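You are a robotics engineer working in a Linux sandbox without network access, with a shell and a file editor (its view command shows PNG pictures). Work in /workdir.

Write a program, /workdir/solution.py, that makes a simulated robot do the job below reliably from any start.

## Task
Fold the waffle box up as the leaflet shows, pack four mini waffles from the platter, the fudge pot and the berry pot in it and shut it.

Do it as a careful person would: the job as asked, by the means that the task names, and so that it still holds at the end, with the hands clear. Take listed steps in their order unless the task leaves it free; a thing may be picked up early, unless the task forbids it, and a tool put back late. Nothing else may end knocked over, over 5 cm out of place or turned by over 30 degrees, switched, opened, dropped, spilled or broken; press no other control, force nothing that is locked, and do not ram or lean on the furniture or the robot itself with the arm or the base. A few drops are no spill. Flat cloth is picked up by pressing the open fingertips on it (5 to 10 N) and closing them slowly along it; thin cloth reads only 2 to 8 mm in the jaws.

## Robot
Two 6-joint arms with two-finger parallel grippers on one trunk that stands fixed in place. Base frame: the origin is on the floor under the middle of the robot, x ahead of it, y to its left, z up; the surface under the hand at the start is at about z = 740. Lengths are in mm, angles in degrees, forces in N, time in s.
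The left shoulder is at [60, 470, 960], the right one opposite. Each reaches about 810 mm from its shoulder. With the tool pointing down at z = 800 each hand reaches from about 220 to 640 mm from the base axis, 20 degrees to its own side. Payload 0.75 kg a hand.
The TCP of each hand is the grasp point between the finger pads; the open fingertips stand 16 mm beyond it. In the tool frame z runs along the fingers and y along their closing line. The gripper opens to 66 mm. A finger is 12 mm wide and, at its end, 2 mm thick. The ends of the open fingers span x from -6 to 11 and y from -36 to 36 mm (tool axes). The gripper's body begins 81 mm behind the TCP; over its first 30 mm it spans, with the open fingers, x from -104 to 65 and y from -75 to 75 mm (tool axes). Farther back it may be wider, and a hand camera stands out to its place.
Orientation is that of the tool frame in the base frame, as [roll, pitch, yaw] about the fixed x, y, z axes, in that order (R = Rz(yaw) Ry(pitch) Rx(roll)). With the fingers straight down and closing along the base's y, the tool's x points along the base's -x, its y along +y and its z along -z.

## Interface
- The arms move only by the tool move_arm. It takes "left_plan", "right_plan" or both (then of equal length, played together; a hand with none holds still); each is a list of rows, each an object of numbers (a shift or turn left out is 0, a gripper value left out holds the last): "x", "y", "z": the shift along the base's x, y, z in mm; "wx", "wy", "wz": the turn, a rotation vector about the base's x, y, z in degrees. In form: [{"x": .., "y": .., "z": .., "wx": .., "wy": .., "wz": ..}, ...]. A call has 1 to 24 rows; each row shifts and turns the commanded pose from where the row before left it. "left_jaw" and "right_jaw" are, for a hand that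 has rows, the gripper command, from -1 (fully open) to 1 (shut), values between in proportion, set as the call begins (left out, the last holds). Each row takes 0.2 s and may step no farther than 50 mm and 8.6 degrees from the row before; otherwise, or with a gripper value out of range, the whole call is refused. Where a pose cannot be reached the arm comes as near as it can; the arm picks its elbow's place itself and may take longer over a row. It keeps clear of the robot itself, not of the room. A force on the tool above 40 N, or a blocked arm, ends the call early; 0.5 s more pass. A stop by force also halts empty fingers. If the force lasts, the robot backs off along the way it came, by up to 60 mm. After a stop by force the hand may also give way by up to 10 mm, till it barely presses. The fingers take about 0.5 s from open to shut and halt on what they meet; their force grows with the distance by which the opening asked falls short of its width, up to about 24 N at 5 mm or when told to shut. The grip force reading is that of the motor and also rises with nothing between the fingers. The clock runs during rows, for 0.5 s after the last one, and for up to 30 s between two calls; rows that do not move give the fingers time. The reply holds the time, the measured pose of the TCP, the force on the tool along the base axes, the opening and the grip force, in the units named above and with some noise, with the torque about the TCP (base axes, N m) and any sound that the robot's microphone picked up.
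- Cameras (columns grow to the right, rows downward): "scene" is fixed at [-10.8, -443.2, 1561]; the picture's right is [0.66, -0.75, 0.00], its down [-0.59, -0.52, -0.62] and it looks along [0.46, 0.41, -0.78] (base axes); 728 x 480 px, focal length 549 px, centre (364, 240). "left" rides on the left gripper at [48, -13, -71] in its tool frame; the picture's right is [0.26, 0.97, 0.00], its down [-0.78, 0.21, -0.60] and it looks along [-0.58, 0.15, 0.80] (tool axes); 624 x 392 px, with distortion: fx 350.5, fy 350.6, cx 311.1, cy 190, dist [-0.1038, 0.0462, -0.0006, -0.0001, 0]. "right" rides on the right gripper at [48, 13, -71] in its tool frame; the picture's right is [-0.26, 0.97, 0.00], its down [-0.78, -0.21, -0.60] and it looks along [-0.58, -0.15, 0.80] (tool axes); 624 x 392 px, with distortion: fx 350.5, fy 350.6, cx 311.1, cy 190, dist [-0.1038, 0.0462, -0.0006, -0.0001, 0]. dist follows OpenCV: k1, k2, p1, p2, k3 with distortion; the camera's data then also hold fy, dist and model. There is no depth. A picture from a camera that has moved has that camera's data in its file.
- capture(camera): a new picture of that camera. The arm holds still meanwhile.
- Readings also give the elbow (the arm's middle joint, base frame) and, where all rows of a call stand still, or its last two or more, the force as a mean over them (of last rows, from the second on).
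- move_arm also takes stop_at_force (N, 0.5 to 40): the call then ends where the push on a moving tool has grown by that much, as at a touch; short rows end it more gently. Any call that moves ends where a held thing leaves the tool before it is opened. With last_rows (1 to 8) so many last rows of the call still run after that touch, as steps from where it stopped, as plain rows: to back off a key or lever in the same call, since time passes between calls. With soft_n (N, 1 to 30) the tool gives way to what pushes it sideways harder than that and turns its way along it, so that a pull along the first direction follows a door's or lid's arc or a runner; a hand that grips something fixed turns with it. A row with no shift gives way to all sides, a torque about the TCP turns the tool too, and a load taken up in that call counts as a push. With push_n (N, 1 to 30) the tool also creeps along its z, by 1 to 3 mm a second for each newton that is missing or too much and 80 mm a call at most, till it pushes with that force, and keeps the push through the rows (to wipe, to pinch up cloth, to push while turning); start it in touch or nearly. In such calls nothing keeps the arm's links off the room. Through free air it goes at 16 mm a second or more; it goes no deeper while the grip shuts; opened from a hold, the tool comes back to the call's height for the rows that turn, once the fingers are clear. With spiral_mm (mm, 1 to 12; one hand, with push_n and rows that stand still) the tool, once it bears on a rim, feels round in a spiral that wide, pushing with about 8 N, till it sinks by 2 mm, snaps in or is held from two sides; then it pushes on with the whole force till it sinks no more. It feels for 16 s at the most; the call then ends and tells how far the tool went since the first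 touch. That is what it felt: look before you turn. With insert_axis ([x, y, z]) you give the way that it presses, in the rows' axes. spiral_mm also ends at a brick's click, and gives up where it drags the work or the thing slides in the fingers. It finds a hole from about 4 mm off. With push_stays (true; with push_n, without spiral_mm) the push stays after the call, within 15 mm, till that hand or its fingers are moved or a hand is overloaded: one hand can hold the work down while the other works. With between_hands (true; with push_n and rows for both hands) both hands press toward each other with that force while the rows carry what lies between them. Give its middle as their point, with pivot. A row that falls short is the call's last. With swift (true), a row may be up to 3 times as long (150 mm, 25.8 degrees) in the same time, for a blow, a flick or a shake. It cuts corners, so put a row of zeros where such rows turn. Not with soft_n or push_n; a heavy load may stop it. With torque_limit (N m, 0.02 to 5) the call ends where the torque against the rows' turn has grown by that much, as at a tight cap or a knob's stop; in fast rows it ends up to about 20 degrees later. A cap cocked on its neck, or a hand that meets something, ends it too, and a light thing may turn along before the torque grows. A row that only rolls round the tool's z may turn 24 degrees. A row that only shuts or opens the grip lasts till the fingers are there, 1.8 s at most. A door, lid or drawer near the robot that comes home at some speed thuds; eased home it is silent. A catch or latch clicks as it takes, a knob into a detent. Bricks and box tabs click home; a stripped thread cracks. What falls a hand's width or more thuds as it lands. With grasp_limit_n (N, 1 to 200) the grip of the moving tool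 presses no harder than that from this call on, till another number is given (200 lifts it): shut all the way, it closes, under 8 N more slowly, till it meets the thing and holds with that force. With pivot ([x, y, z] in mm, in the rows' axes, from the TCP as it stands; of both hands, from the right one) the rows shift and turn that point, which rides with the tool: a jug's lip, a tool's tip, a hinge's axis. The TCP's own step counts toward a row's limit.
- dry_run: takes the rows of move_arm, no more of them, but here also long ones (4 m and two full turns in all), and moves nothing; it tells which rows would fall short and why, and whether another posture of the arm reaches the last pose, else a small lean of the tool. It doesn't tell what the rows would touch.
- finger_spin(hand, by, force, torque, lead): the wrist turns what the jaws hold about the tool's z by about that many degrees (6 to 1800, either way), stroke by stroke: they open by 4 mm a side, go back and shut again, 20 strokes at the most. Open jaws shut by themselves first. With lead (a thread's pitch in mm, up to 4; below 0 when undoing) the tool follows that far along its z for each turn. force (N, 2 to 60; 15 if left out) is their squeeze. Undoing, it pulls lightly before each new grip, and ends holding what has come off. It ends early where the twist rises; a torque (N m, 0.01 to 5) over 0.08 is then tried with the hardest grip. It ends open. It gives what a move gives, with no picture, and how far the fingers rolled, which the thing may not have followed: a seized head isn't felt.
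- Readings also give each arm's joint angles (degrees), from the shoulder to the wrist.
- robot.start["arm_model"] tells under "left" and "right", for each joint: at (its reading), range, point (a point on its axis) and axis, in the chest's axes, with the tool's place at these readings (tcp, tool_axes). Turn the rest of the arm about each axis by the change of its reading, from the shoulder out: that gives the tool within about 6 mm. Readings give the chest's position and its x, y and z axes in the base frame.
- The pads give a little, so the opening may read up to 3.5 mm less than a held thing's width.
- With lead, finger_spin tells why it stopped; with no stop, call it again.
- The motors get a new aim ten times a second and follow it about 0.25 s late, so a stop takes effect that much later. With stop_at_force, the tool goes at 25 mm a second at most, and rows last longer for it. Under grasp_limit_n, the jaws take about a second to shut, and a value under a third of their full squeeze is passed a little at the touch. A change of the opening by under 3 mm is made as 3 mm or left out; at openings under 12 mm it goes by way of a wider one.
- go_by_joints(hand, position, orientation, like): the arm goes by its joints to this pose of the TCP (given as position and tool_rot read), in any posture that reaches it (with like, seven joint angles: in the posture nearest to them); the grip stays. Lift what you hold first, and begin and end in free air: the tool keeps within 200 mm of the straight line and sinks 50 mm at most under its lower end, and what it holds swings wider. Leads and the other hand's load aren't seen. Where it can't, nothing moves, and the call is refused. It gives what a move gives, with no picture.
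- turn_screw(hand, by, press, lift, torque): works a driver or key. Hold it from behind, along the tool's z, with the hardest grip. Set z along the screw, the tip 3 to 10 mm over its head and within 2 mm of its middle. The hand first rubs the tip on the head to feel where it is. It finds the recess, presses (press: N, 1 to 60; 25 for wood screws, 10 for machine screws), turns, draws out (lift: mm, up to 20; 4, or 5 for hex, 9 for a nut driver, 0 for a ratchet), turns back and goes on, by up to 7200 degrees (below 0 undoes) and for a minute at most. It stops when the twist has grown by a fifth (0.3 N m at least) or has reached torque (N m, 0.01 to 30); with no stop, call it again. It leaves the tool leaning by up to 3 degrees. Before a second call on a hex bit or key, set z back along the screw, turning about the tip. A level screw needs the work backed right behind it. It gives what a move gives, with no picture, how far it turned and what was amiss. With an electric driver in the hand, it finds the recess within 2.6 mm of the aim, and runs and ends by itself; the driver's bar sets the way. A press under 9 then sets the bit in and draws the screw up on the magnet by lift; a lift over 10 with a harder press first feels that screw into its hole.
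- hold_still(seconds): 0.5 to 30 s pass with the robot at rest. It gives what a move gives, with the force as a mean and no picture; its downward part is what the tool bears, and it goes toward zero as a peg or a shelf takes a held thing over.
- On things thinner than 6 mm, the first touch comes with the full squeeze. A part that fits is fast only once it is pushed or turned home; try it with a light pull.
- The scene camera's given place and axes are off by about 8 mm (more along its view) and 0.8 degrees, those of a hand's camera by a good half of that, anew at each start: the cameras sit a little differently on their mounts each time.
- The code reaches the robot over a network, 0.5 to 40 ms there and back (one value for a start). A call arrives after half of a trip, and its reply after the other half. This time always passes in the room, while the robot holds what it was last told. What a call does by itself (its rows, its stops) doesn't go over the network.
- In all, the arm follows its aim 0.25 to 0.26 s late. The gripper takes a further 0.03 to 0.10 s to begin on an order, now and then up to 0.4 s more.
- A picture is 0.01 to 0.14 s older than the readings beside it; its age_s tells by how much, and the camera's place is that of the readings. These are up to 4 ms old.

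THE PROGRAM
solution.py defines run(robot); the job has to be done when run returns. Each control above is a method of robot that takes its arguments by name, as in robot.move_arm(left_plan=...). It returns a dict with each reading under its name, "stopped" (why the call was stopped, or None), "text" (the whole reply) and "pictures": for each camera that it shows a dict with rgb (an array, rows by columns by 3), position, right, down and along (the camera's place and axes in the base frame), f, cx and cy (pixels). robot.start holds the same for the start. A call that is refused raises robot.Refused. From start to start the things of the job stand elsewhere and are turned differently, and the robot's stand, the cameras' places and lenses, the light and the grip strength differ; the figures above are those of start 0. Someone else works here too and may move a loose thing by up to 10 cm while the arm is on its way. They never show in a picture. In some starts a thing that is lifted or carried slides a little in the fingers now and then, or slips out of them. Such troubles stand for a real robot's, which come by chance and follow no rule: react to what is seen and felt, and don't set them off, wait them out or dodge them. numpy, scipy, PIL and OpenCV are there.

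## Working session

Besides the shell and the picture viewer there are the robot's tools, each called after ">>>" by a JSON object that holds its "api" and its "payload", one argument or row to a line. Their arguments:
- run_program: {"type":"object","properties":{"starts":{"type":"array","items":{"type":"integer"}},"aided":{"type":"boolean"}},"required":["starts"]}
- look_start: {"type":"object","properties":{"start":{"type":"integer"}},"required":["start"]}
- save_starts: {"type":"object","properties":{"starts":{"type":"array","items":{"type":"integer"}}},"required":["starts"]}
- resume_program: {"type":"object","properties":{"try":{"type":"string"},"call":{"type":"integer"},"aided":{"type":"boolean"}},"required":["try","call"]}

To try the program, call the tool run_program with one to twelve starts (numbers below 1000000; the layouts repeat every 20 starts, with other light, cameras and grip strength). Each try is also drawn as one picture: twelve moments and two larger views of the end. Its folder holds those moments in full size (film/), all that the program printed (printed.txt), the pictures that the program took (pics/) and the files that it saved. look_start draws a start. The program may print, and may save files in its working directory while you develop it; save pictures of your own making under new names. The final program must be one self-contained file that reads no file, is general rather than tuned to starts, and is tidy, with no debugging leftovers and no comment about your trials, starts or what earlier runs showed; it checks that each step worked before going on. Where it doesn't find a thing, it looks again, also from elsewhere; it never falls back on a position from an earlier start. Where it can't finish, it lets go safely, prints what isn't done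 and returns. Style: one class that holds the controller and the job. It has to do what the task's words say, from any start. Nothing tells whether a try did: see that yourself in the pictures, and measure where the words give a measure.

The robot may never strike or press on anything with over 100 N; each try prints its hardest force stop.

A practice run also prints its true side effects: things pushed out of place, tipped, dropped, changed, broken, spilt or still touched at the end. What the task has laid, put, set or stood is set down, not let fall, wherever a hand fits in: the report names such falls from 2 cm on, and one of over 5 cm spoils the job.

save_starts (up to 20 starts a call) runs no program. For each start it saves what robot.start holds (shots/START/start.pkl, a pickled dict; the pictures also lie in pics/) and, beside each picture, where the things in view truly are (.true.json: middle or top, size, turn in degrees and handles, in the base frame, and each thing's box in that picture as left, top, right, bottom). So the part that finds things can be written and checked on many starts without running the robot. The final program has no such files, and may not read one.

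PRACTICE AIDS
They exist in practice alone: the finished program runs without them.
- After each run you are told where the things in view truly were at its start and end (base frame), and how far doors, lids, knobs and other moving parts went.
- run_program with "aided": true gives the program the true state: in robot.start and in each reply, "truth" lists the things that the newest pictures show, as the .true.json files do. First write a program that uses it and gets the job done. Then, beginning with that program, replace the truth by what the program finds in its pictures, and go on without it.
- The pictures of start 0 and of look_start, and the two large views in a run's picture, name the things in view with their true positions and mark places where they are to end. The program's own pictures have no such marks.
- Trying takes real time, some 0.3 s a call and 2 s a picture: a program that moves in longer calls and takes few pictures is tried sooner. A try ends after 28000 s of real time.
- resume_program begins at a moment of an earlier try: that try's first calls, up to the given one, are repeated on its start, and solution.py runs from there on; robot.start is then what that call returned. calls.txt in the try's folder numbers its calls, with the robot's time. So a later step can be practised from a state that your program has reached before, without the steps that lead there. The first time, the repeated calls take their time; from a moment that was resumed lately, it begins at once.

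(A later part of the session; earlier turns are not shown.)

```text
truly, parts that move: waffle box left side turns from 90 (shut) to 0 (open) degrees: 0 at the start, 0 to 144.3 on the way, 85.3 at the end; waffle box left front ear turns from 90 (shut) to 0 (open) degrees: -0 at the start, -18.6 to 146.4 on the way, 87.6 at the end; waffle box front wall turns from 90 (shut) to 0 (open) degrees: -0 at the start, -0.2 to 91 on the way, 52.5 at the end; waffle box wall top turns from 90 (shut) to 0 (open) degrees: -0 at the start, -0 to 98.3 on the way, 52.8 at the end; waffle box inner wall turns from 90 (shut) to 0 (open) degrees: 0 at the start, -1.4 to 90.7 on the way, 50.3 at the end; waffle box left back ear turns from 90 (shut) to 0 (open) degrees: 0 at the start, -18.9 to 0.1 on the way, -7.4 at the end; waffle box back wall turns from 90 (shut) to 0 (open) degrees: -0 at the start, -0.4 to 0.6 on the way, 0 at the end; waffle box left lid wing turns from 90 (shut) to 0 (open) degrees: 0 at the start, 0 to 0.2 on the way, 0.1 at the end
While trying to roll the inner wall over: the tabs did not click.
While trying to roll the inner wall over: stopped in row 4 (right hand): the force on the tool passed its limit at 40 N (the readings are from after the stop); the commanded pose is now the measured one.
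While trying to roll the inner wall over: stopped in row 1 (right hand): the force on the tool passed its limit at 42 N (the readings are from after the stop); the commanded pose is now the measured one.
While trying to roll the inner wall over: stopped in row 1 (right hand): the force on the tool passed its limit at 42 N (the readings are from after the stop); the commanded pose is now the measured one.
GAVE UP 6 roll the inner wall over

start 6: the program ran to its end; ended at 1578 s after 855 calls; force stops 3, the hardest at 48 N; side effects: none; picture: runs/099_start6/film.png
truly, at the start (base frame, mm): waffle box middle [442.0, 42.0, 741.0], turned -23.0 degrees; mini waffle middle [461.0, -344.0, 758.0], turned -81.0 degrees; waffle box inside top [443.0, 44.0, 743.0], turned -23.0 degrees; mini waffle middle [376.0, -353.0, 758.0], turned -87.0 degrees; mini waffle middle [452.0, -260.0, 758.0], turned -86.0 degrees; mini waffle middle [366.0, -270.0, 758.0], turned -82.0 degrees; fudge pot middle [537.0, -251.0, 764.0], turned -75.0 degrees; berry pot middle [547.0, -334.0, 764.0], turned -95.0 degrees; waffle box left front ear middle [287.0, -25.0, 741.0], turned to -0.0 degrees (shut 90.0, open 0.0); waffle box left side middle [334.0, 88.0, 741.0], turned to 0.0 degrees (shut 90.0, open 0.0); waffle box front wall middle [394.0, -70.0, 741.0], turned to -0.0 degrees (shut 90.0, open 0.0); waffle box wall top middle [383.0, -97.0, 741.0], turned to -0.0 degrees (shut 90.0, open 0.0); waffle box inner wall middle [372.0, -123.0, 741.0], turned to 0.0 degrees (shut 90.0, open 0.0); platter middle [456.0, -302.0, 744.0], turned -84.0 degrees; waffle box left back ear middle [381.0, 200.0, 741.0], turned to 0.0 degrees (shut 90.0, open 0.0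); waffle box right front ear middle [502.0, -116.0, 741.0], turned to -0.0 degrees (shut 90.0, open 0.0)
truly, at the end (base frame, mm): waffle box middle [394.0, -50.0, 741.0], turned 4.0 degrees; waffle box inside top [394.0, -48.0, 743.0], turned 4.0 degrees; mini waffle middle [449.0, -78.0, 753.0], turned -87.0 degrees; mini waffle middle [339.0, -17.0, 753.0], turned -87.0 degrees; mini waffle middle [346.0, -85.0, 753.0], turned -87.0 degrees; berry pot middle [396.0, -82.0, 759.0], turned -100.0 degrees; platter middle [456.0, -302.0, 744.0], turned -84.0 degrees; waffle box wall top middle [400.0, -143.0, 793.0], turned to 84.9 degrees (shut 90.0, open 0.0); waffle box front wall middle [400.0, -146.0, 767.0], turned to 89.5 degrees (shut 90.0, open 0.0); waffle box inner wall middle [400.0, -139.0, 768.0], turned to 94.3 degrees (shut 90.0, open 0.0); waffle box lid middle [388.0, 45.0, 869.0], turned to 56.6 degrees (shut 90.0, open 0.0); waffle box left lid wing middle [302.0, 19.0, 865.0], turned to 89.9 degrees (shut 90.0, open 0.0); waffle box lid flap middle [391.0, -2.0, 969.0], turned to 26.7 degrees (shut 90.0, open 0.0); waffle box back wall middle [387.0, 62.0, 762.0], turned to 53.7 degrees (shut 90.0, open 0.0); waffle box left side middle [302.0, -56.0, 767.0], turned to 89.7 degrees (shut 90.0, open 0.0); waffle box right lid wing middle [476.0, 31.0, 865.0], turned to 88.9 degrees (shut 90.0, open 0.0)
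truly, parts that move: waffle box left front ear turns from 90 (shut) to 0 (open) degrees: -0 at the start, -17.4 to 147 on the way, 89.6 at the end; waffle box left side turns from 90 (shut) to 0 (open) degrees: 0 at the start, 0 to 143.8 on the way, 89.7 at the end; waffle box front wall turns from 90 (shut) to 0 (open) degrees: -0 at the start, -0.2 to 90.6 on the way, 89.5 at the end; waffle box wall top turns from 90 (shut) to 0 (open) degrees: -0 at the start, -0 to 97.2 on the way, 84.9 at the end; waffle box inner wall turns from 90 (shut) to 0 (open) degrees: 0 at the start, -0.7 to 108.8 on the way, 94.3 at the end; waffle box left back ear turns from 90 (shut) to 0 (open) degrees: 0 at the start, -17.7 to 146.8 on the way, 90 at the end; waffle box right front ear turns from 90 (shut) to 0 (open) degrees: -0 at the start, -19.4 to 147.6 on the way, 89.6 at the end; waffle box left lid wing turns from 90 (shut) to 0 (open) degrees: 0 at the start, -1.9 to 151.4 on the way, 89.9 at the end
While trying to shut the box: the box is not seen as it should be.
While trying to shut the box: stopped in row 1 (left hand): the force on the tool passed its limit at 42 N (the readings are from after the stop); the commanded pose is now the measured one.
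While trying to shut the box: stopped in row 1 (left hand): the force on the tool passed its limit at 48 N (the readings are from after the stop); the commanded pose is now the measured one.
While trying to shut the box: stopped in row 1 (left hand): the force on the tool passed its limit at 48 N (the readings are from after the stop); the commanded pose is now the measured one.
GAVE UP 14 shut the box

start 7: the program ran to its end; ended at 1234 s after 576 calls; force stops 0; side effects: none; picture: runs/099_start7/film.png
truly, at the start (base frame, mm): waffle box middle [439.0, 25.0, 741.0], turned 20.0 degrees; mini waffle middle [343.0, -276.0, 758.0], turned -80.0 degrees; waffle box inside top [439.0, 27.0, 743.0], turned 20.0 degrees; mini waffle middle [355.0, -359.0, 758.0], turned -85.0 degrees; mini waffle middle [440.0, -347.0, 758.0], turned -79.0 degrees; mini waffle middle [428.0, -264.0, 758.0], turned -84.0 degrees; fudge pot middle [513.0, -252.0, 764.0], turned -73.0 degrees; berry pot middle [525.0, -335.0, 764.0], turned -93.0 degrees; waffle box left side middle [329.0, -15.0, 741.0], turned to 0.0 degrees (shut 90.0, open 0.0); waffle box left front ear middle [372.0, -130.0, 741.0], turned to -0.0 degrees (shut 90.0, open 0.0); waffle box left back ear middle [287.0, 99.0, 741.0], turned to 0.0 degrees (shut 90.0, open 0.0); waffle box front wall middle [482.0, -89.0, 741.0], turned to -0.0 degrees (shut 90.0, open 0.0); waffle box back wall middle [397.0, 140.0, 741.0], turned to -0.0 degrees (shut 90.0, open 0.0); waffle box wall top middle [492.0, -116.0, 741.0], turned to -0.0 degrees (shut 90.0, open 0.0); waffle box inner wall middle [502.0, -143.0, 741.0], turned to 0.0 degrees (shut 90.0, open 0.0); platter middle [433.0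, -306.0, 744.0], turned -82.0 degrees
truly, at the end (base frame, mm): waffle box middle [373.0, 55.0, 741.0], turned -12.0 degrees; mini waffle middle [343.0, -276.0, 758.0], turned -80.0 degrees; waffle box inside top [374.0, 57.0, 743.0], turned -12.0 degrees; mini waffle middle [355.0, -359.0, 758.0], turned -85.0 degrees; mini waffle middle [440.0, -347.0, 758.0], turned -79.0 degrees; mini waffle middle [428.0, -264.0, 758.0], turned -84.0 degrees; fudge pot middle [513.0, -252.0, 764.0], turned -73.0 degrees; berry pot middle [525.0, -335.0, 764.0], turned -93.0 degrees; waffle box lid flap middle [439.0, 360.0, 878.0], turned to -3.2 degrees (shut 90.0, open 0.0); waffle box left lid wing middle [333.0, 277.0, 838.0], turned to 91.5 degrees (shut 90.0, open 0.0); waffle box lid middle [419.0, 266.0, 819.0], turned to -1.5 degrees (shut 90.0, open 0.0); platter middle [433.0, -306.0, 744.0], turned -82.0 degrees; waffle box right lid wing middle [525.0, 246.0, 821.0], turned to 0.2 degrees (shut 90.0, open 0.0); waffle box left back ear middle [332.0, 161.0, 767.0], turned to 87.5 degrees (shut 90.0, open 0.0); waffle box back wall middle [398.0, 170.0, 756.0], turned to 33.9 degrees (shut 90.0, open 0.0); waffle box right back ear middle [455.0, 134.0, 767.0], turned to 87.8 degrees (shut 90.0, open 0.0)
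truly, parts that move: waffle box left side turns from 90 (shut) to 0 (open) degrees: 0 at the start, 0 to 143.6 on the way, 89.7 at the end; waffle box left front ear turns from 90 (shut) to 0 (open) degrees: -0 at the start, -16.9 to 147.1 on the way, 89.6 at the end; waffle box left back ear turns from 90 (shut) to 0 (open) degrees: 0 at the start, -17.2 to 147 on the way, 87.5 at the end; waffle box front wall turns from 90 (shut) to 0 (open) degrees: -0 at the start, -0.2 to 90.5 on the way, 89.5 at the end; waffle box back wall turns from 90 (shut) to 0 (open) degrees: -0 at the start, -1 to 37.4 on the way, 33.9 at the end; waffle box wall top turns from 90 (shut) to 0 (open) degrees: -0 at the start, -0 to 97.7 on the way, 85.3 at the end; waffle box inner wall turns from 90 (shut) to 0 (open) degrees: 0 at the start, -1.5 to 109.7 on the way, 93.9 at the end; waffle box lid flap turns from 90 (shut) to 0 (open) degrees: 0 at the start, -32.5 to 8.9 on the way, -3.2 at the end
While trying to fold the near wing in: the near wing springs back too far.
While trying to fold the near wing in: the near wing springs back too far.
While trying to fold the near wing in: the near wing springs back too far.
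While trying to fold the near wing in: the near wing springs back too far.
GAVE UP 10 fold the near wing in

start 8: the program ran to its end; ended at 1900 s after 1001 calls; force stops 2, the hardest at 52 N; side effects: none; picture: runs/099_start8/film.png
truly, at the start (base frame, mm): waffle box middle [460.0, 90.0, 741.0], turned -9.0 degrees; mini waffle middle [465.0, -321.0, 758.0], turned -88.0 degrees; waffle box inside top [460.0, 91.0, 743.0], turned -9.0 degrees; mini waffle middle [381.0, -235.0, 758.0], turned -89.0 degrees; mini waffle middle [379.0, -319.0, 758.0], turned -94.0 degrees; mini waffle middle [467.0, -237.0, 758.0], turned -93.0 degrees; fudge pot middle [553.0, -238.0, 764.0], turned -82.0 degrees; berry pot middle [551.0, -322.0, 764.0], turned -102.0 degrees; waffle box left front ear middle [325.0, -13.0, 741.0], turned to -0.0 degrees (shut 90.0, open 0.0); waffle box left side middle [344.0, 108.0, 741.0], turned to 0.0 degrees (shut 90.0, open 0.0); waffle box front wall middle [441.0, -31.0, 741.0], turned to -0.0 degrees (shut 90.0, open 0.0); waffle box wall top middle [436.0, -60.0, 741.0], turned to -0.0 degrees (shut 90.0, open 0.0); waffle box inner wall middle [432.0, -88.0, 741.0], turned to 0.0 degrees (shut 90.0, open 0.0); waffle box left back ear middle [363.0, 228.0, 741.0], turned to 0.0 degrees (shut 90.0, open 0.0); waffle box right front ear middle [556.0, -49.0, 741.0], turned to -0.0 degrees (shut 90.0, open 0.0); platter middle [465.0, -279.0, 744.0], turned -91.0 degrees
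truly, at the end (base frame, mm): waffle box middle [391.0, -40.0, 741.0], turned 2.0 degrees; mini waffle middle [446.0, -73.0, 753.0], turned -87.0 degrees; mini waffle middle [341.0, -79.0, 753.0], turned -88.0 degrees; fudge pot middle [396.0, -79.0, 759.0], turned -93.0 degrees; platter middle [465.0, -279.0, 744.0], turned -91.0 degrees; waffle box wall top middle [394.0, -133.0, 793.0], turned to 85.1 degrees (shut 90.0, open 0.0); waffle box front wall middle [394.0, -136.0, 767.0], turned to 89.5 degrees (shut 90.0, open 0.0); waffle box inner wall middle [394.0, -129.0, 768.0], turned to 94.1 degrees (shut 90.0, open 0.0); waffle box lid middle [387.0, 56.0, 869.0], turned to 56.7 degrees (shut 90.0, open 0.0); waffle box left lid wing middle [301.0, 32.0, 865.0], turned to 90.4 degrees (shut 90.0, open 0.0); waffle box lid flap middle [389.0, 9.0, 969.0], turned to 24.8 degrees (shut 90.0, open 0.0); waffle box back wall middle [386.0, 72.0, 762.0], turned to 53.5 degrees (shut 90.0, open 0.0); waffle box right lid wing middle [475.0, 39.0, 865.0], turned to 89.4 degrees (shut 90.0, open 0.0); waffle box left side middle [299.0, -43.0, 767.0], turned to 89.6 degrees (shut 90.0, open 0.0)
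truly, parts that move: waffle box left front ear turns from 90 (shut) to 0 (open) degrees: -0 at the start, -18.6 to 146.3 on the way, 89.6 at the end; waffle box left side turns from 90 (shut) to 0 (open) degrees: 0 at the start, 0 to 144.3 on the way, 89.6 at the end; waffle box front wall turns from 90 (shut) to 0 (open) degrees: -0 at the start, -0.2 to 90.6 on the way, 89.5 at the end; waffle box wall top turns from 90 (shut) to 0 (open) degrees: -0 at the start, -0 to 97.6 on the way, 85.1 at the end; waffle box inner wall turns from 90 (shut) to 0 (open) degrees: 0 at the start, -1.5 to 108.4 on the way, 94.1 at the end; waffle box left back ear turns from 90 (shut) to 0 (open) degrees: 0 at the start, -19 to 146.7 on the way, 90 at the end; waffle box right front ear turns from 90 (shut) to 0 (open) degrees: -0 at the start, -19.5 to 146.1 on the way, 89.6 at the end; waffle box left lid wing turns from 90 (shut) to 0 (open) degrees: 0 at the start, -4.1 to 152.5 on the way, 90.4 at the end
While trying to fold the near wing in: the near wing springs back too far.
While trying to fold the near wing in: the near wing springs back too far.
While trying to fold the near wing in: the near wing springs back too far.
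While trying to shut the box: the box is not seen as it should be.
While trying to shut the box: the box is not seen as it should be.
While trying to shut the box: stopped in row 1 (left hand): the force on the tool passed its limit at 52 N (the readings are from after the stop); the commanded pose is now the measured one.
While trying to shut the box: stopped in row 1 (left hand): the force on the tool passed its limit at 48 N (the readings are from after the stop); the commanded pose is now the measured one.
GAVE UP 14 shut the box

start 9: the program ran to its end; ended at 908 s after 484 calls; force stops 3, the hardest at 40 N; side effects: none; picture: runs/099_start9/film.png
truly, at the start (base frame, mm): waffle box middle [380.0, 55.0, 741.0], turned -30.0 degrees; mini waffle middle [431.0, -255.0, 758.0], turned -86.0 degrees; waffle box inside top [381.0, 57.0, 743.0], turned -30.0 degrees; mini waffle middle [345.0, -264.0, 758.0], turned -82.0 degrees; mini waffle middle [354.0, -348.0, 758.0], turned -87.0 degrees; mini waffle middle [439.0, -339.0, 758.0], turned -81.0 degrees; fudge pot middle [516.0, -246.0, 764.0], turned -75.0 degrees; berry pot middle [525.0, -330.0, 764.0], turned -95.0 degrees; waffle box front wall middle [319.0, -51.0, 741.0], turned to -0.0 degrees (shut 90.0, open 0.0); waffle box wall top middle [305.0, -76.0, 741.0], turned to -0.0 degrees (shut 90.0, open 0.0); waffle box inner wall middle [291.0, -100.0, 741.0], turned to 0.0 degrees (shut 90.0, open 0.0); waffle box left side middle [279.0, 114.0, 741.0], turned to 0.0 degrees (shut 90.0, open 0.0); waffle box left front ear middle [218.0, 7.0, 741.0], turned to -0.0 degrees (shut 90.0, open 0.0); waffle box right side middle [482.0, -3.0, 741.0], turned to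 0.0 degrees (shut 90.0, open 0.0); waffle box right front ear middle [420.0, -109.0, 741.0], turned to -0.0 degrees (shut 90.0, open 0.0); platter middle [434.0, -297.0, 744.0], turned -84.0 degrees
truly, at the end (base frame, mm): waffle box middle [358.0, 71.0, 742.0], turned -7.0 degrees; mini waffle middle [431.0, -255.0, 758.0], turned -86.0 degrees; waffle box inside top [359.0, 73.0, 743.0], turned -7.0 degrees; mini waffle middle [345.0, -264.0, 758.0], turned -82.0 degrees; mini waffle middle [354.0, -348.0, 758.0], turned -87.0 degrees; mini waffle middle [439.0, -339.0, 758.0], turned -81.0 degrees; fudge pot middle [516.0, -246.0, 764.0], turned -75.0 degrees; berry pot middle [525.0, -330.0, 764.0], turned -95.0 degrees; waffle box lid flap middle [401.0, 420.0, 742.0], turned to 0.2 degrees (shut 90.0, open 0.0); waffle box left lid wing middle [282.0, 325.0, 742.0], turned to 0.2 degrees (shut 90.0, open 0.0); waffle box lid middle [388.0, 308.0, 741.0], turned to 0.0 degrees (shut 90.0, open 0.0); platter middle [434.0, -297.0, 744.0], turned -84.0 degrees; waffle box left back ear middle [277.0, 203.0, 767.0], turned to -7.1 degrees (shut 90.0, open 0.0); waffle box right lid wing middle [494.0, 299.0, 742.0], turned to 0.5 degrees (shut 90.0, open 0.0); waffle box back wall middle [373.0, 192.0, 741.0], turned to -0.0 degrees (shut 90.0, open 0.0); waffle box right back ear middle [470.0, 180.0, 767.0], turned to -7.6 degrees (shut 90.0, open 0.0)
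truly, parts that move: waffle box front wall turns from 90 (shut) to 0 (open) degrees: -0 at the start, -0.2 to 90.7 on the way, 52.2 at the end; waffle box wall top turns from 90 (shut) to 0 (open) degrees: -0 at the start, -0 to 97.5 on the way, 53.8 at the end; waffle box inner wall turns from 90 (shut) to 0 (open) degrees: 0 at the start, -1.5 to 87.9 on the way, 49.3 at the end; waffle box left side turns from 90 (shut) to 0 (open) degrees: 0 at the start, 0 to 144.1 on the way, 85.7 at the end; waffle box left front ear turns from 90 (shut) to 0 (open) degrees: -0 at the start, -18.2 to 147.2 on the way, 88.1 at the end; waffle box right side turns from 90 (shut) to 0 (open) degrees: 0 at the start, 0 to 144.3 on the way, 85.6 at the end; waffle box right front ear turns from 90 (shut) to 0 (open) degrees: -0 at the start, -18.7 to 146.5 on the way, 87.6 at the end; waffle box left lid wing turns from 90 (shut) to 0 (open) degrees: 0 at the start, 0 to 0.3 on the way, 0.2 at the end
While trying to roll the inner wall over: the tabs did not click.
While trying to roll the inner wall over: stopped in row 2 (right hand): the force on the tool passed its limit at 40 N (the readings are from after the stop); the commanded pose is now the measured one.
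While trying to roll the inner wall over: stopped in row 2 (right hand): the force on the tool passed its limit at 40 N (the readings are from after the stop); the commanded pose is now the measured one.
While trying to roll the inner wall over: stopped in row 2 (right hand): the force on the tool passed its limit at 40 N (the readings are from after the stop); the commanded pose is now the measured one.
GAVE UP 6 roll the inner wall over

start 10: the program ran to its end; ended at 1497 s after 814 calls; force stops 3, the hardest at 46 N; side effects: none; picture: runs/099_start10/film.png
truly, at the start (base frame, mm): waffle box middle [459.0, 1.0, 741.0], turned 1.0 degrees; mini waffle middle [436.0, -268.0, 758.0], turned -99.0 degrees; waffle box inside top [459.0, 2.0, 743.0], turned 1.0 degrees; mini waffle middle [340.0, -340.0, 758.0], turned -100.0 degrees; mini waffle middle [351.0, -257.0, 758.0], turned -95.0 degrees; mini waffle middle [425.0, -351.0, 758.0], turned -94.0 degrees; fudge pot middle [521.0, -279.0, 764.0], turned -88.0 degrees; berry pot middle [511.0, -362.0, 764.0], turned -108.0 degrees; waffle box left side middle [342.0, -2.0, 741.0], turned to 0.0 degrees (shut 90.0, open 0.0); waffle box left front ear middle [345.0, -124.0, 741.0], turned to -0.0 degrees (shut 90.0, open 0.0); waffle box left back ear middle [340.0, 120.0, 741.0], turned to 0.0 degrees (shut 90.0, open 0.0); waffle box front wall middle [462.0, -122.0, 741.0], turned to -0.0 degrees (shut 90.0, open 0.0); waffle box wall top middle [463.0, -151.0, 741.0], turned to -0.0 degrees (shut 90.0, open 0.0); platter middle [430.0, -309.0, 744.0], turned -97.0 degrees; waffle box back wall middle [457.0, 123.0, 741.0], turned to -0.0 degrees (shut 90.0, open 0.0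); waffle box inner wall middle [463.0, -179.0, 741.0], turned to 0.0 degrees (shut 90.0, open 0.0)
truly, at the end (base frame, mm): waffle box middle [401.0, -37.0, 741.0], turned 2.0 degrees; mini waffle middle [457.0, -68.0, 753.0], turned -88.0 degrees; mini waffle middle [353.0, -71.0, 753.0], turned -88.0 degrees; fudge pot middle [406.0, -69.0, 759.0], turned -98.0 degrees; platter middle [430.0, -309.0, 744.0], turned -97.0 degrees; waffle box wall top middle [404.0, -130.0, 793.0], turned to 86.0 degrees (shut 90.0, open 0.0); waffle box front wall middle [404.0, -134.0, 767.0], turned to 89.5 degrees (shut 90.0, open 0.0); waffle box inner wall middle [404.0, -126.0, 768.0], turned to 93.1 degrees (shut 90.0, open 0.0); waffle box lid middle [397.0, 58.0, 868.0], turned to 56.8 degrees (shut 90.0, open 0.0); waffle box left lid wing middle [311.0, 35.0, 865.0], turned to 89.0 degrees (shut 90.0, open 0.0); waffle box lid flap middle [399.0, 11.0, 969.0], turned to 24.3 degrees (shut 90.0, open 0.0); waffle box back wall middle [397.0, 75.0, 762.0], turned to 53.6 degrees (shut 90.0, open 0.0); waffle box right lid wing middle [485.0, 41.0, 865.0], turned to 89.2 degrees (shut 90.0, open 0.0); waffle box left side middle [310.0, -40.0, 767.0], turned to 90.4 degrees (shut 90.0, open 0.0)
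truly, parts that move: waffle box left side turns from 90 (shut) to 0 (open) degrees: 0 at the start, 0 to 144.6 on the way, 90.4 at the end; waffle box left front ear turns from 90 (shut) to 0 (open) degrees: -0 at the start, -19.4 to 146 on the way, 89.6 at the end; waffle box left back ear turns from 90 (shut) to 0 (open) degrees: 0 at the start, -19.8 to 146.8 on the way, 89.8 at the end; waffle box front wall turns from 90 (shut) to 0 (open) degrees: -0 at the start, -0.2 to 90.5 on the way, 89.5 at the end; waffle box wall top turns from 90 (shut) to 0 (open) degrees: -0 at the start, -0 to 98.2 on the way, 86 at the end; waffle box back wall turns from 90 (shut) to 0 (open) degrees: -0 at the start, -1.2 to 90.5 on the way, 53.6 at the end; waffle box inner wall turns from 90 (shut) to 0 (open) degrees: 0 at the start, -1.4 to 108 on the way, 93.1 at the end; waffle box lid flap turns from 90 (shut) to 0 (open) degrees: 0 at the start, -29 to 104.1 on the way, 24.3 at the end
While trying to shut the box: the box is not seen as it should be.
While trying to shut the box: stopped in row 1 (left hand): the force on the tool passed its limit at 44 N (the readings are from after the stop); the commanded pose is now the measured one.
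While trying to shut the box: stopped in row 1 (left hand): the force on the tool passed its limit at 40 N (the readings are from after the stop); the commanded pose is now the measured one.
While trying to shut the box: stopped in row 1 (left hand): the force on the tool passed its limit at 46 N (the readings are from after the stop); the commanded pose is now the measured one.
GAVE UP 14 shut the box

start 11: the program ran to its end; ended at 1594 s after 847 calls; force stops 1, the hardest at 46 N; side effects: none; picture: runs/099_start11/film.png
truly, at the start (base frame, mm): waffle box middle [412.0, 48.0, 741.0], turned -7.0 degrees; mini waffle middle [353.0, -316.0, 758.0], turned -101.0 degrees; waffle box inside top [412.0, 50.0, 743.0], turned -7.0 degrees; mini waffle middle [449.0, -245.0, 758.0], turned -100.0 degrees; mini waffle middle [438.0, -328.0, 758.0], turned -95.0 degrees; mini waffle middle [364.0, -233.0, 758.0], turned -96.0 degrees; fudge pot middle [535.0, -256.0, 764.0], turned -89.0 degrees; berry pot middle [523.0, -339.0, 764.0], turned -109.0 degrees; waffle box left front ear middle [280.0, -58.0, 741.0], turned to -0.0 degrees (shut 90.0, open 0.0); waffle box left side middle [296.0, 63.0, 741.0], turned to 0.0 degrees (shut 90.0, open 0.0); platter middle [443.0, -286.0, 744.0], turned -98.0 degrees; waffle box front wall middle [396.0, -73.0, 741.0], turned to -0.0 degrees (shut 90.0, open 0.0); waffle box wall top middle [393.0, -102.0, 741.0], turned to -0.0 degrees (shut 90.0, open 0.0); waffle box inner wall middle [389.0, -130.0, 741.0], turned to 0.0 degrees (shut 90.0, open 0.0); waffle box left back ear middle [311.0, 184.0, 741.0], turned to 0.0 degrees (shut 90.0, open 0.0); waffle box back wall middle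 [428.0, 170.0, 741.0], turned to -0.0 degrees (shut 90.0, open 0.0)
truly, at the end (base frame, mm): waffle box middle [396.0, -23.0, 741.0], turned 4.0 degrees; mini waffle middle [348.0, -63.0, 753.0], turned -86.0 degrees; platter middle [443.0, -286.0, 744.0], turned -98.0 degrees; waffle box lid flap middle [400.0, -75.0, 923.0], turned to -22.1 degrees (shut 90.0, open 0.0); waffle box wall top middle [403.0, -117.0, 793.0], turned to 87.9 degrees (shut 90.0, open 0.0); waffle box front wall middle [403.0, -120.0, 767.0], turned to 89.4 degrees (shut 90.0, open 0.0); waffle box inner wall middle [402.0, -113.0, 768.0], turned to 91.2 degrees (shut 90.0, open 0.0); waffle box back wall middle [389.0, 77.0, 767.0], turned to 82.0 degrees (shut 90.0, open 0.0); waffle box left lid wing middle [307.0, -13.0, 834.0], turned to 88.6 degrees (shut 90.0, open 0.0); waffle box lid middle [394.0, 8.0, 848.0], turned to 60.2 degrees (shut 90.0, open 0.0); waffle box left side middle [305.0, -30.0, 767.0], turned to 90.5 degrees (shut 90.0, open 0.0)
truly, parts that move: waffle box left front ear turns from 90 (shut) to 0 (open) degrees: -0 at the start, -16.3 to 146.5 on the way, 89.6 at the end; waffle box left side turns from 90 (shut) to 0 (open) degrees: 0 at the start, 0 to 143.4 on the way, 90.5 at the end; waffle box front wall turns from 90 (shut) to 0 (open) degrees: -0 at the start, -0.2 to 90.7 on the way, 89.4 at the end; waffle box wall top turns from 90 (shut) to 0 (open) degrees: -0 at the start, -0 to 98.8 on the way, 87.9 at the end; waffle box inner wall turns from 90 (shut) to 0 (open) degrees: 0 at the start, -1.4 to 109.2 on the way, 91.2 at the end; waffle box left back ear turns from 90 (shut) to 0 (open) degrees: 0 at the start, -16.7 to 145.7 on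 the way, 87.9 at the end; waffle box back wall turns from 90 (shut) to 0 (open) degrees: -0 at the start, -0.7 to 90.5 on the way, 82 at the end; waffle box left lid wing turns from 90 (shut) to 0 (open) degrees: 0 at the start, -1.7 to 150.8 on the way, 88.6 at the end
While trying to shut the box: the box is not seen as it should be.
While trying to shut the box: stopped in row 1 (left hand): the force on the tool passed its limit at 46 N (the readings are from after the stop); the commanded pose is now the measured one.
While trying to shut the box: the lid does not stay down.
While trying to shut the box: the lid does not stay down.
GAVE UP 14 shut the box

start 14: the program ran to its end; ended at 1328 s after 692 calls; force stops 0; side effects: none; picture: runs/099_start14/film.png
truly, at the start (base frame, mm): waffle box middle [436.0, 101.0, 741.0], turned -7.0 degrees; mini waffle middle [437.0, -352.0, 758.0], turned -81.0 degrees; waffle box inside top [437.0, 102.0, 743.0], turned -7.0 degrees; mini waffle middle [521.0, -334.0, 758.0], turned -75.0 degrees; mini waffle middle [419.0, -270.0, 758.0], turned -76.0 degrees; mini waffle middle [503.0, -252.0, 758.0], turned -80.0 degrees; fudge pot middle [587.0, -234.0, 764.0], turned -69.0 degrees; berry pot middle [605.0, -316.0, 764.0], turned -89.0 degrees; waffle box left front ear middle [306.0, -7.0, 741.0], turned to -0.0 degrees (shut 90.0, open 0.0); waffle box left side middle [320.0, 115.0, 741.0], turned to 0.0 degrees (shut 90.0, open 0.0); waffle box front wall middle [422.0, -21.0, 741.0], turned to -0.0 degrees (shut 90.0, open 0.0); waffle box wall top middle [418.0, -49.0, 741.0], turned to -0.0 degrees (shut 90.0, open 0.0); waffle box inner wall middle [415.0, -78.0, 741.0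], turned to 0.0 degrees (shut 90.0, open 0.0); platter middle [511.0, -293.0, 744.0], turned -78.0 degrees; waffle box left back ear middle [335.0, 236.0, 741.0], turned to 0.0 degrees (shut 90.0, open 0.0); waffle box right front ear middle [538.0, -35.0, 741.0], turned to -0.0 degrees (shut 90.0, open 0.0)
truly, at the end (base frame, mm): waffle box wall top middle [370.0, -125.0, 793.0], turned to 88.3 degrees (shut 90.0, open 0.0); waffle box front wall middle [370.0, -128.0, 767.0], turned to 89.4 degrees (shut 90.0, open 0.0); waffle box back wall middle [356.0, 66.0, 767.0], turned to 87.5 degrees (shut 90.0, open 0.0); waffle box inner wall middle [369.0, -121.0, 768.0], turned to 90.9 degrees (shut 90.0, open 0.0); waffle box lid flap middle [369.0, -117.0, 771.0], turned to 87.2 degrees (shut 90.0, open 0.0); waffle box lid middle [362.0, -25.0, 793.0], turned to 92.5 degrees (shut 90.0, open 0.0); platter middle [511.0, -293.0, 744.0], turned -78.0 degrees; waffle box right lid wing middle [450.0, -22.0, 772.0], turned to 88.8 degrees (shut 90.0, open 0.0); waffle box left lid wing middle [276.0, -34.0, 772.0], turned to 89.3 degrees (shut 90.0, open 0.0); waffle box right side middle [454.0, -25.0, 767.0], turned to 89.7 degrees (shut 90.0, open 0.0); waffle box left side middle [272.0, -38.0, 767.0], turned to 90.2 degrees (shut 90.0, open 0.0); waffle box leaflet middle [788.0, 74.0, 873.0], turned -73.0 degrees
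truly, parts that move: waffle box left front ear turns from 90 (shut) to 0 (open) degrees: -0 at the start, -18.3 to 146.9 on the way, 89.6 at the end; waffle box left side turns from 90 (shut) to 0 (open) degrees: 0 at the start, 0 to 144.1 on the way, 90.2 at the end; waffle box front wall turns from 90 (shut) to 0 (open) degrees: -0 at the start, -0.3 to 90.7 on the way, 89.4 at the end; waffle box wall top turns from 90 (shut) to 0 (open) degrees: -0 at the start, -0 to 98.3 on the way, 88.3 at the end; waffle box inner wall turns from 90 (shut) to 0 (open) degrees: 0 at the start, -1.5 to 109.3 on the way, 90.9 at the end; waffle box left back ear turns from 90 (shut) to 0 (open) degrees: 0 at the start, -18.6 to 146.5 on the way, 90 at the end; waffle box right front ear turns from 90 (shut) to 0 (open) degrees: -0 at the start, -18.2 to 147.9 on the way, 89.6 at the end; waffle box left lid wing turns from 90 (shut) to 0 (open) degrees: 0 at the start, -0.3 to 150.5 on the way, 89.3 at the end
done

start 15: the program ran to its end; ended at 1570 s after 892 calls; force stops 4, the hardest at 60 N; side effects: none; picture: runs/099_start15/film.png
truly, at the start (base frame, mm): waffle box middle [442.0, 75.0, 741.0], turned 2.0 degrees; mini waffle middle [392.0, -329.0, 758.0], turned -98.0 degrees; waffle box inside top [442.0, 77.0, 743.0], turned 2.0 degrees; mini waffle middle [477.0, -337.0, 758.0], turned -92.0 degrees; mini waffle middle [399.0, -245.0, 758.0], turned -93.0 degrees; mini waffle middle [485.0, -253.0, 758.0], turned -97.0 degrees; fudge pot middle [571.0, -261.0, 764.0], turned -86.0 degrees; berry pot middle [563.0, -345.0, 764.0], turned -106.0 degrees; waffle box left front ear middle [330.0, -52.0, 741.0], turned to -0.0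 degrees (shut 90.0, open 0.0); waffle box left side middle [325.0, 70.0, 741.0], turned to 0.0 degrees (shut 90.0, open 0.0); waffle box front wall middle [446.0, -47.0, 741.0], turned to -0.0 degrees (shut 90.0, open 0.0); waffle box wall top middle [448.0, -76.0, 741.0], turned to -0.0 degrees (shut 90.0, open 0.0); waffle box inner wall middle [449.0, -105.0, 741.0], turned to 0.0 degrees (shut 90.0, open 0.0); waffle box left back ear middle [320.0, 192.0, 741.0], turned to 0.0 degrees (shut 90.0, open 0.0); platter middle [480.0, -295.0, 744.0], turned -95.0 degrees; waffle box back wall middle [437.0, 197.0, 741.0], turned to -0.0 degrees (shut 90.0, open 0.0)
truly, at the end (base frame, mm): waffle box middle [363.0, -11.0, 741.0], turned 3.0 degrees; mini waffle middle [412.0, 27.0, 753.0], turned -87.0 degrees; waffle box inside top [363.0, -9.0, 743.0], turned 3.0 degrees; mini waffle middle [415.0, -42.0, 753.0], turned -87.0 degrees; mini waffle middle [310.0, 20.0, 753.0], turned -87.0 degrees; mini waffle middle [314.0, -48.0, 753.0], turned -87.0 degrees; fudge pot middle [365.0, -43.0, 759.0], turned -94.0 degrees; berry pot middle [362.0, 23.0, 759.0], turned -113.0 degrees; waffle box lid flap middle [348.0, 321.0, 784.0], turned to 66.5 degrees (shut 90.0, open 0.0); waffle box left lid wing middle [263.0, 221.0, 786.0], turned to 84.3 degrees (shut 90.0, open 0.0); waffle box lid middle [352.0, 221.0, 766.0], turned to -31.1 degrees (shut 90.0, open 0.0); waffle box right lid wing middle [439.0, 229.0, 786.0], turned to 90.2 degrees (shut 90.0, open 0.0); platter middle [480.0, -295.0, 744.0], turned -95.0 degrees; waffle box wall top middle [367.0, -105.0, 793.0], turned to 89.8 degrees (shut 90.0, open 0.0); waffle box front wall middle [367.0,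 -108.0, 767.0], turned to 89.4 degrees (shut 90.0, open 0.0); waffle box back wall middle [357.0, 108.0, 754.0], turned to 30.3 degrees (shut 90.0, open 0.0)
truly, parts that move: waffle box left front ear turns from 90 (shut) to 0 (open) degrees: -0 at the start, -18.6 to 146.6 on the way, 89.6 at the end; waffle box left side turns from 90 (shut) to 0 (open) degrees: 0 at the start, 0 to 144.3 on the way, 90.2 at the end; waffle box front wall turns from 90 (shut) to 0 (open) degrees: -0 at the start, -0.2 to 90.6 on the way, 89.4 at the end; waffle box wall top turns from 90 (shut) to 0 (open) degrees: -0 at the start, -0 to 98.7 on the way, 89.8 at the end; waffle box inner wall turns from 90 (shut) to 0 (open) degrees: 0 at the start, -1.5 to 109.6 on the way, 89.4 at the end; waffle box left back ear turns from 90 (shut) to 0 (open) degrees: 0 at the start, -19 to 145.9 on the way, 86.9 at the end; waffle box back wall turns from 90 (shut) to 0 (open) degrees: -0 at the start, -2.4 to 88.8 on the way, 30.3 at the end; waffle box left lid wing turns from 90 (shut) to 0 (open) degrees: 0 at the start, -4.5 to 141.5 on the way, 84.3 at the end
While trying to fold the far back ear in: the left hand does not hold the card.
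While trying to fold the far back ear in: the left hand does not hold the card.
While trying to fold the far back ear in: the left hand does not hold the card.
While trying to shut the box: stopped in row 15 (left hand): the force on the tool passed its limit at 40 N (the readings are from after the stop); the commanded pose is now the measured one.
While trying to shut the box: stopped in row 9 (left hand): the force on the tool passed its limit at 40 N (the readings are from after the stop); the commanded pose is now the measured one.
While trying to shut the box: stopped in row 10 (left hand): the force on the tool passed its limit at 60 N (the readings are from after the stop); the commanded pose is now the measured one.
While trying to shut the box: stopped in row 10 (left hand): the force on the tool passed its limit at 54 N (the readings are from after the stop); the commanded pose is now the measured one.
GAVE UP 14 shut the box

start 16: the program ran to its end; ended at 755 s after 474 calls; force stops 1, the hardest at 40 N; side effects: none; picture: runs/099_start16/film.png
truly, at the start (base frame, mm): waffle box middle [414.0, 75.0, 741.0], turned -21.0 degrees; mini waffle middle [528.0, -243.0, 758.0], turned -101.0 degrees; waffle box inside top [415.0, 76.0, 743.0], turned -21.0 degrees; mini waffle middle [443.0, -230.0, 758.0], turned -97.0 degrees; mini waffle middle [431.0, -313.0, 758.0], turned -102.0 degrees; mini waffle middle [516.0, -326.0, 758.0], turned -96.0 degrees; fudge pot middle [613.0, -256.0, 764.0], turned -90.0 degrees; berry pot middle [601.0, -339.0, 764.0], turned -110.0 degrees; waffle box left front ear middle [261.0, 3.0, 741.0], turned to -0.0 degrees (shut 90.0, open 0.0); waffle box front wall middle [370.0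, -39.0, 741.0], turned to -0.0 degrees (shut 90.0, open 0.0); waffle box wall top middle [359.0, -66.0, 741.0], turned to -0.0 degrees (shut 90.0, open 0.0); waffle box inner wall middle [349.0, -93.0, 741.0], turned to 0.0 degrees (shut 90.0, open 0.0); waffle box left side middle [305.0, 117.0, 741.0], turned to 0.0 degrees (shut 90.0, open 0.0); platter middle [521.0, -285.0, 744.0], turned -99.0 degrees; waffle box right front ear middle [479.0, -82.0, 741.0], turned to -0.0 degrees (shut 90.0, open 0.0); waffle box right side middle [523.0, 32.0, 741.0], turned to 0.0 degrees (shut 90.0, open 0.0)
truly, at the end (base frame, mm): waffle box middle [353.0, 79.0, 742.0], turned 14.0 degrees; mini waffle middle [528.0, -243.0, 758.0], turned -101.0 degrees; waffle box inside top [352.0, 81.0, 743.0], turned 14.0 degrees; mini waffle middle [443.0, -230.0, 758.0], turned -97.0 degrees; mini waffle middle [431.0, -313.0, 758.0], turned -102.0 degrees; mini waffle middle [516.0, -326.0, 758.0], turned -96.0 degrees; fudge pot middle [613.0, -256.0, 764.0], turned -90.0 degrees; berry pot middle [601.0, -339.0, 764.0], turned -110.0 degrees; waffle box lid flap middle [269.0, 421.0, 742.0], turned to 0.3 degrees (shut 90.0, open 0.0); waffle box lid middle [296.0, 312.0, 741.0], turned to 0.0 degrees (shut 90.0, open 0.0); waffle box right lid wing middle [399.0, 340.0, 742.0], turned to 0.6 degrees (shut 90.0, open 0.0); waffle box left lid wing middle [191.0, 290.0, 742.0], turned to 0.1 degrees (shut 90.0, open 0.0); waffle box back wall middle [324.0, 198.0, 742.0], turned to -0.0 degrees (shut 90.0, open 0.0); waffle box right back ear middle [437.0, 225.0, 742.0], turned to 0.4 degrees (shut 90.0, open 0.0); platter middle [521.0, -285.0, 744.0], turned -99.0 degrees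; waffle box left back ear middle [231.0, 175.0, 767.0], turned to -0.9 degrees (shut 90.0, open 0.0)
truly, parts that move: waffle box left front ear turns from 90 (shut) to 0 (open) degrees: -0 at the start, -7.2 to -0 on the way, -0.9 at the end; waffle box front wall turns from 90 (shut) to 0 (open) degrees: -0 at the start, -0 to 0.8 on the way, -0 at the end; waffle box wall top turns from 90 (shut) to 0 (open) degrees: -0 at the start, -0 to 0.4 on the way, 0.4 at the end; waffle box inner wall turns from 90 (shut) to 0 (open) degrees: 0 at the start, 0 to 0.1 on the way, 0 at the end; waffle box left side turns from 90 (shut) to 0 (open) degrees: 0 at the start, 0 to 139.5 on the way, 82.1 at the end; waffle box right front ear turns from 90 (shut) to 0 (open) degrees: -0 at the start, -0 to 0.7 on the way, 0.5 at the end; waffle box right side turns from 90 (shut) to 0 (open) degrees: 0 at the start, 0 to 1.2 on the way, 0.1 at the end; waffle box left lid wing turns from 90 (shut) to 0 (open) degrees: 0 at the start, 0 to 0.2 on the way, 0.1 at the end
While trying to fold the far side up: the far side does not lift off the table.
While trying to fold the far side up: the far side does not lift off the table.
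While trying to fold the far side up: the blank does not come to its place.
While trying to fold the far side up: the blank does not come to its place.
GAVE UP 2 fold the far side up
```

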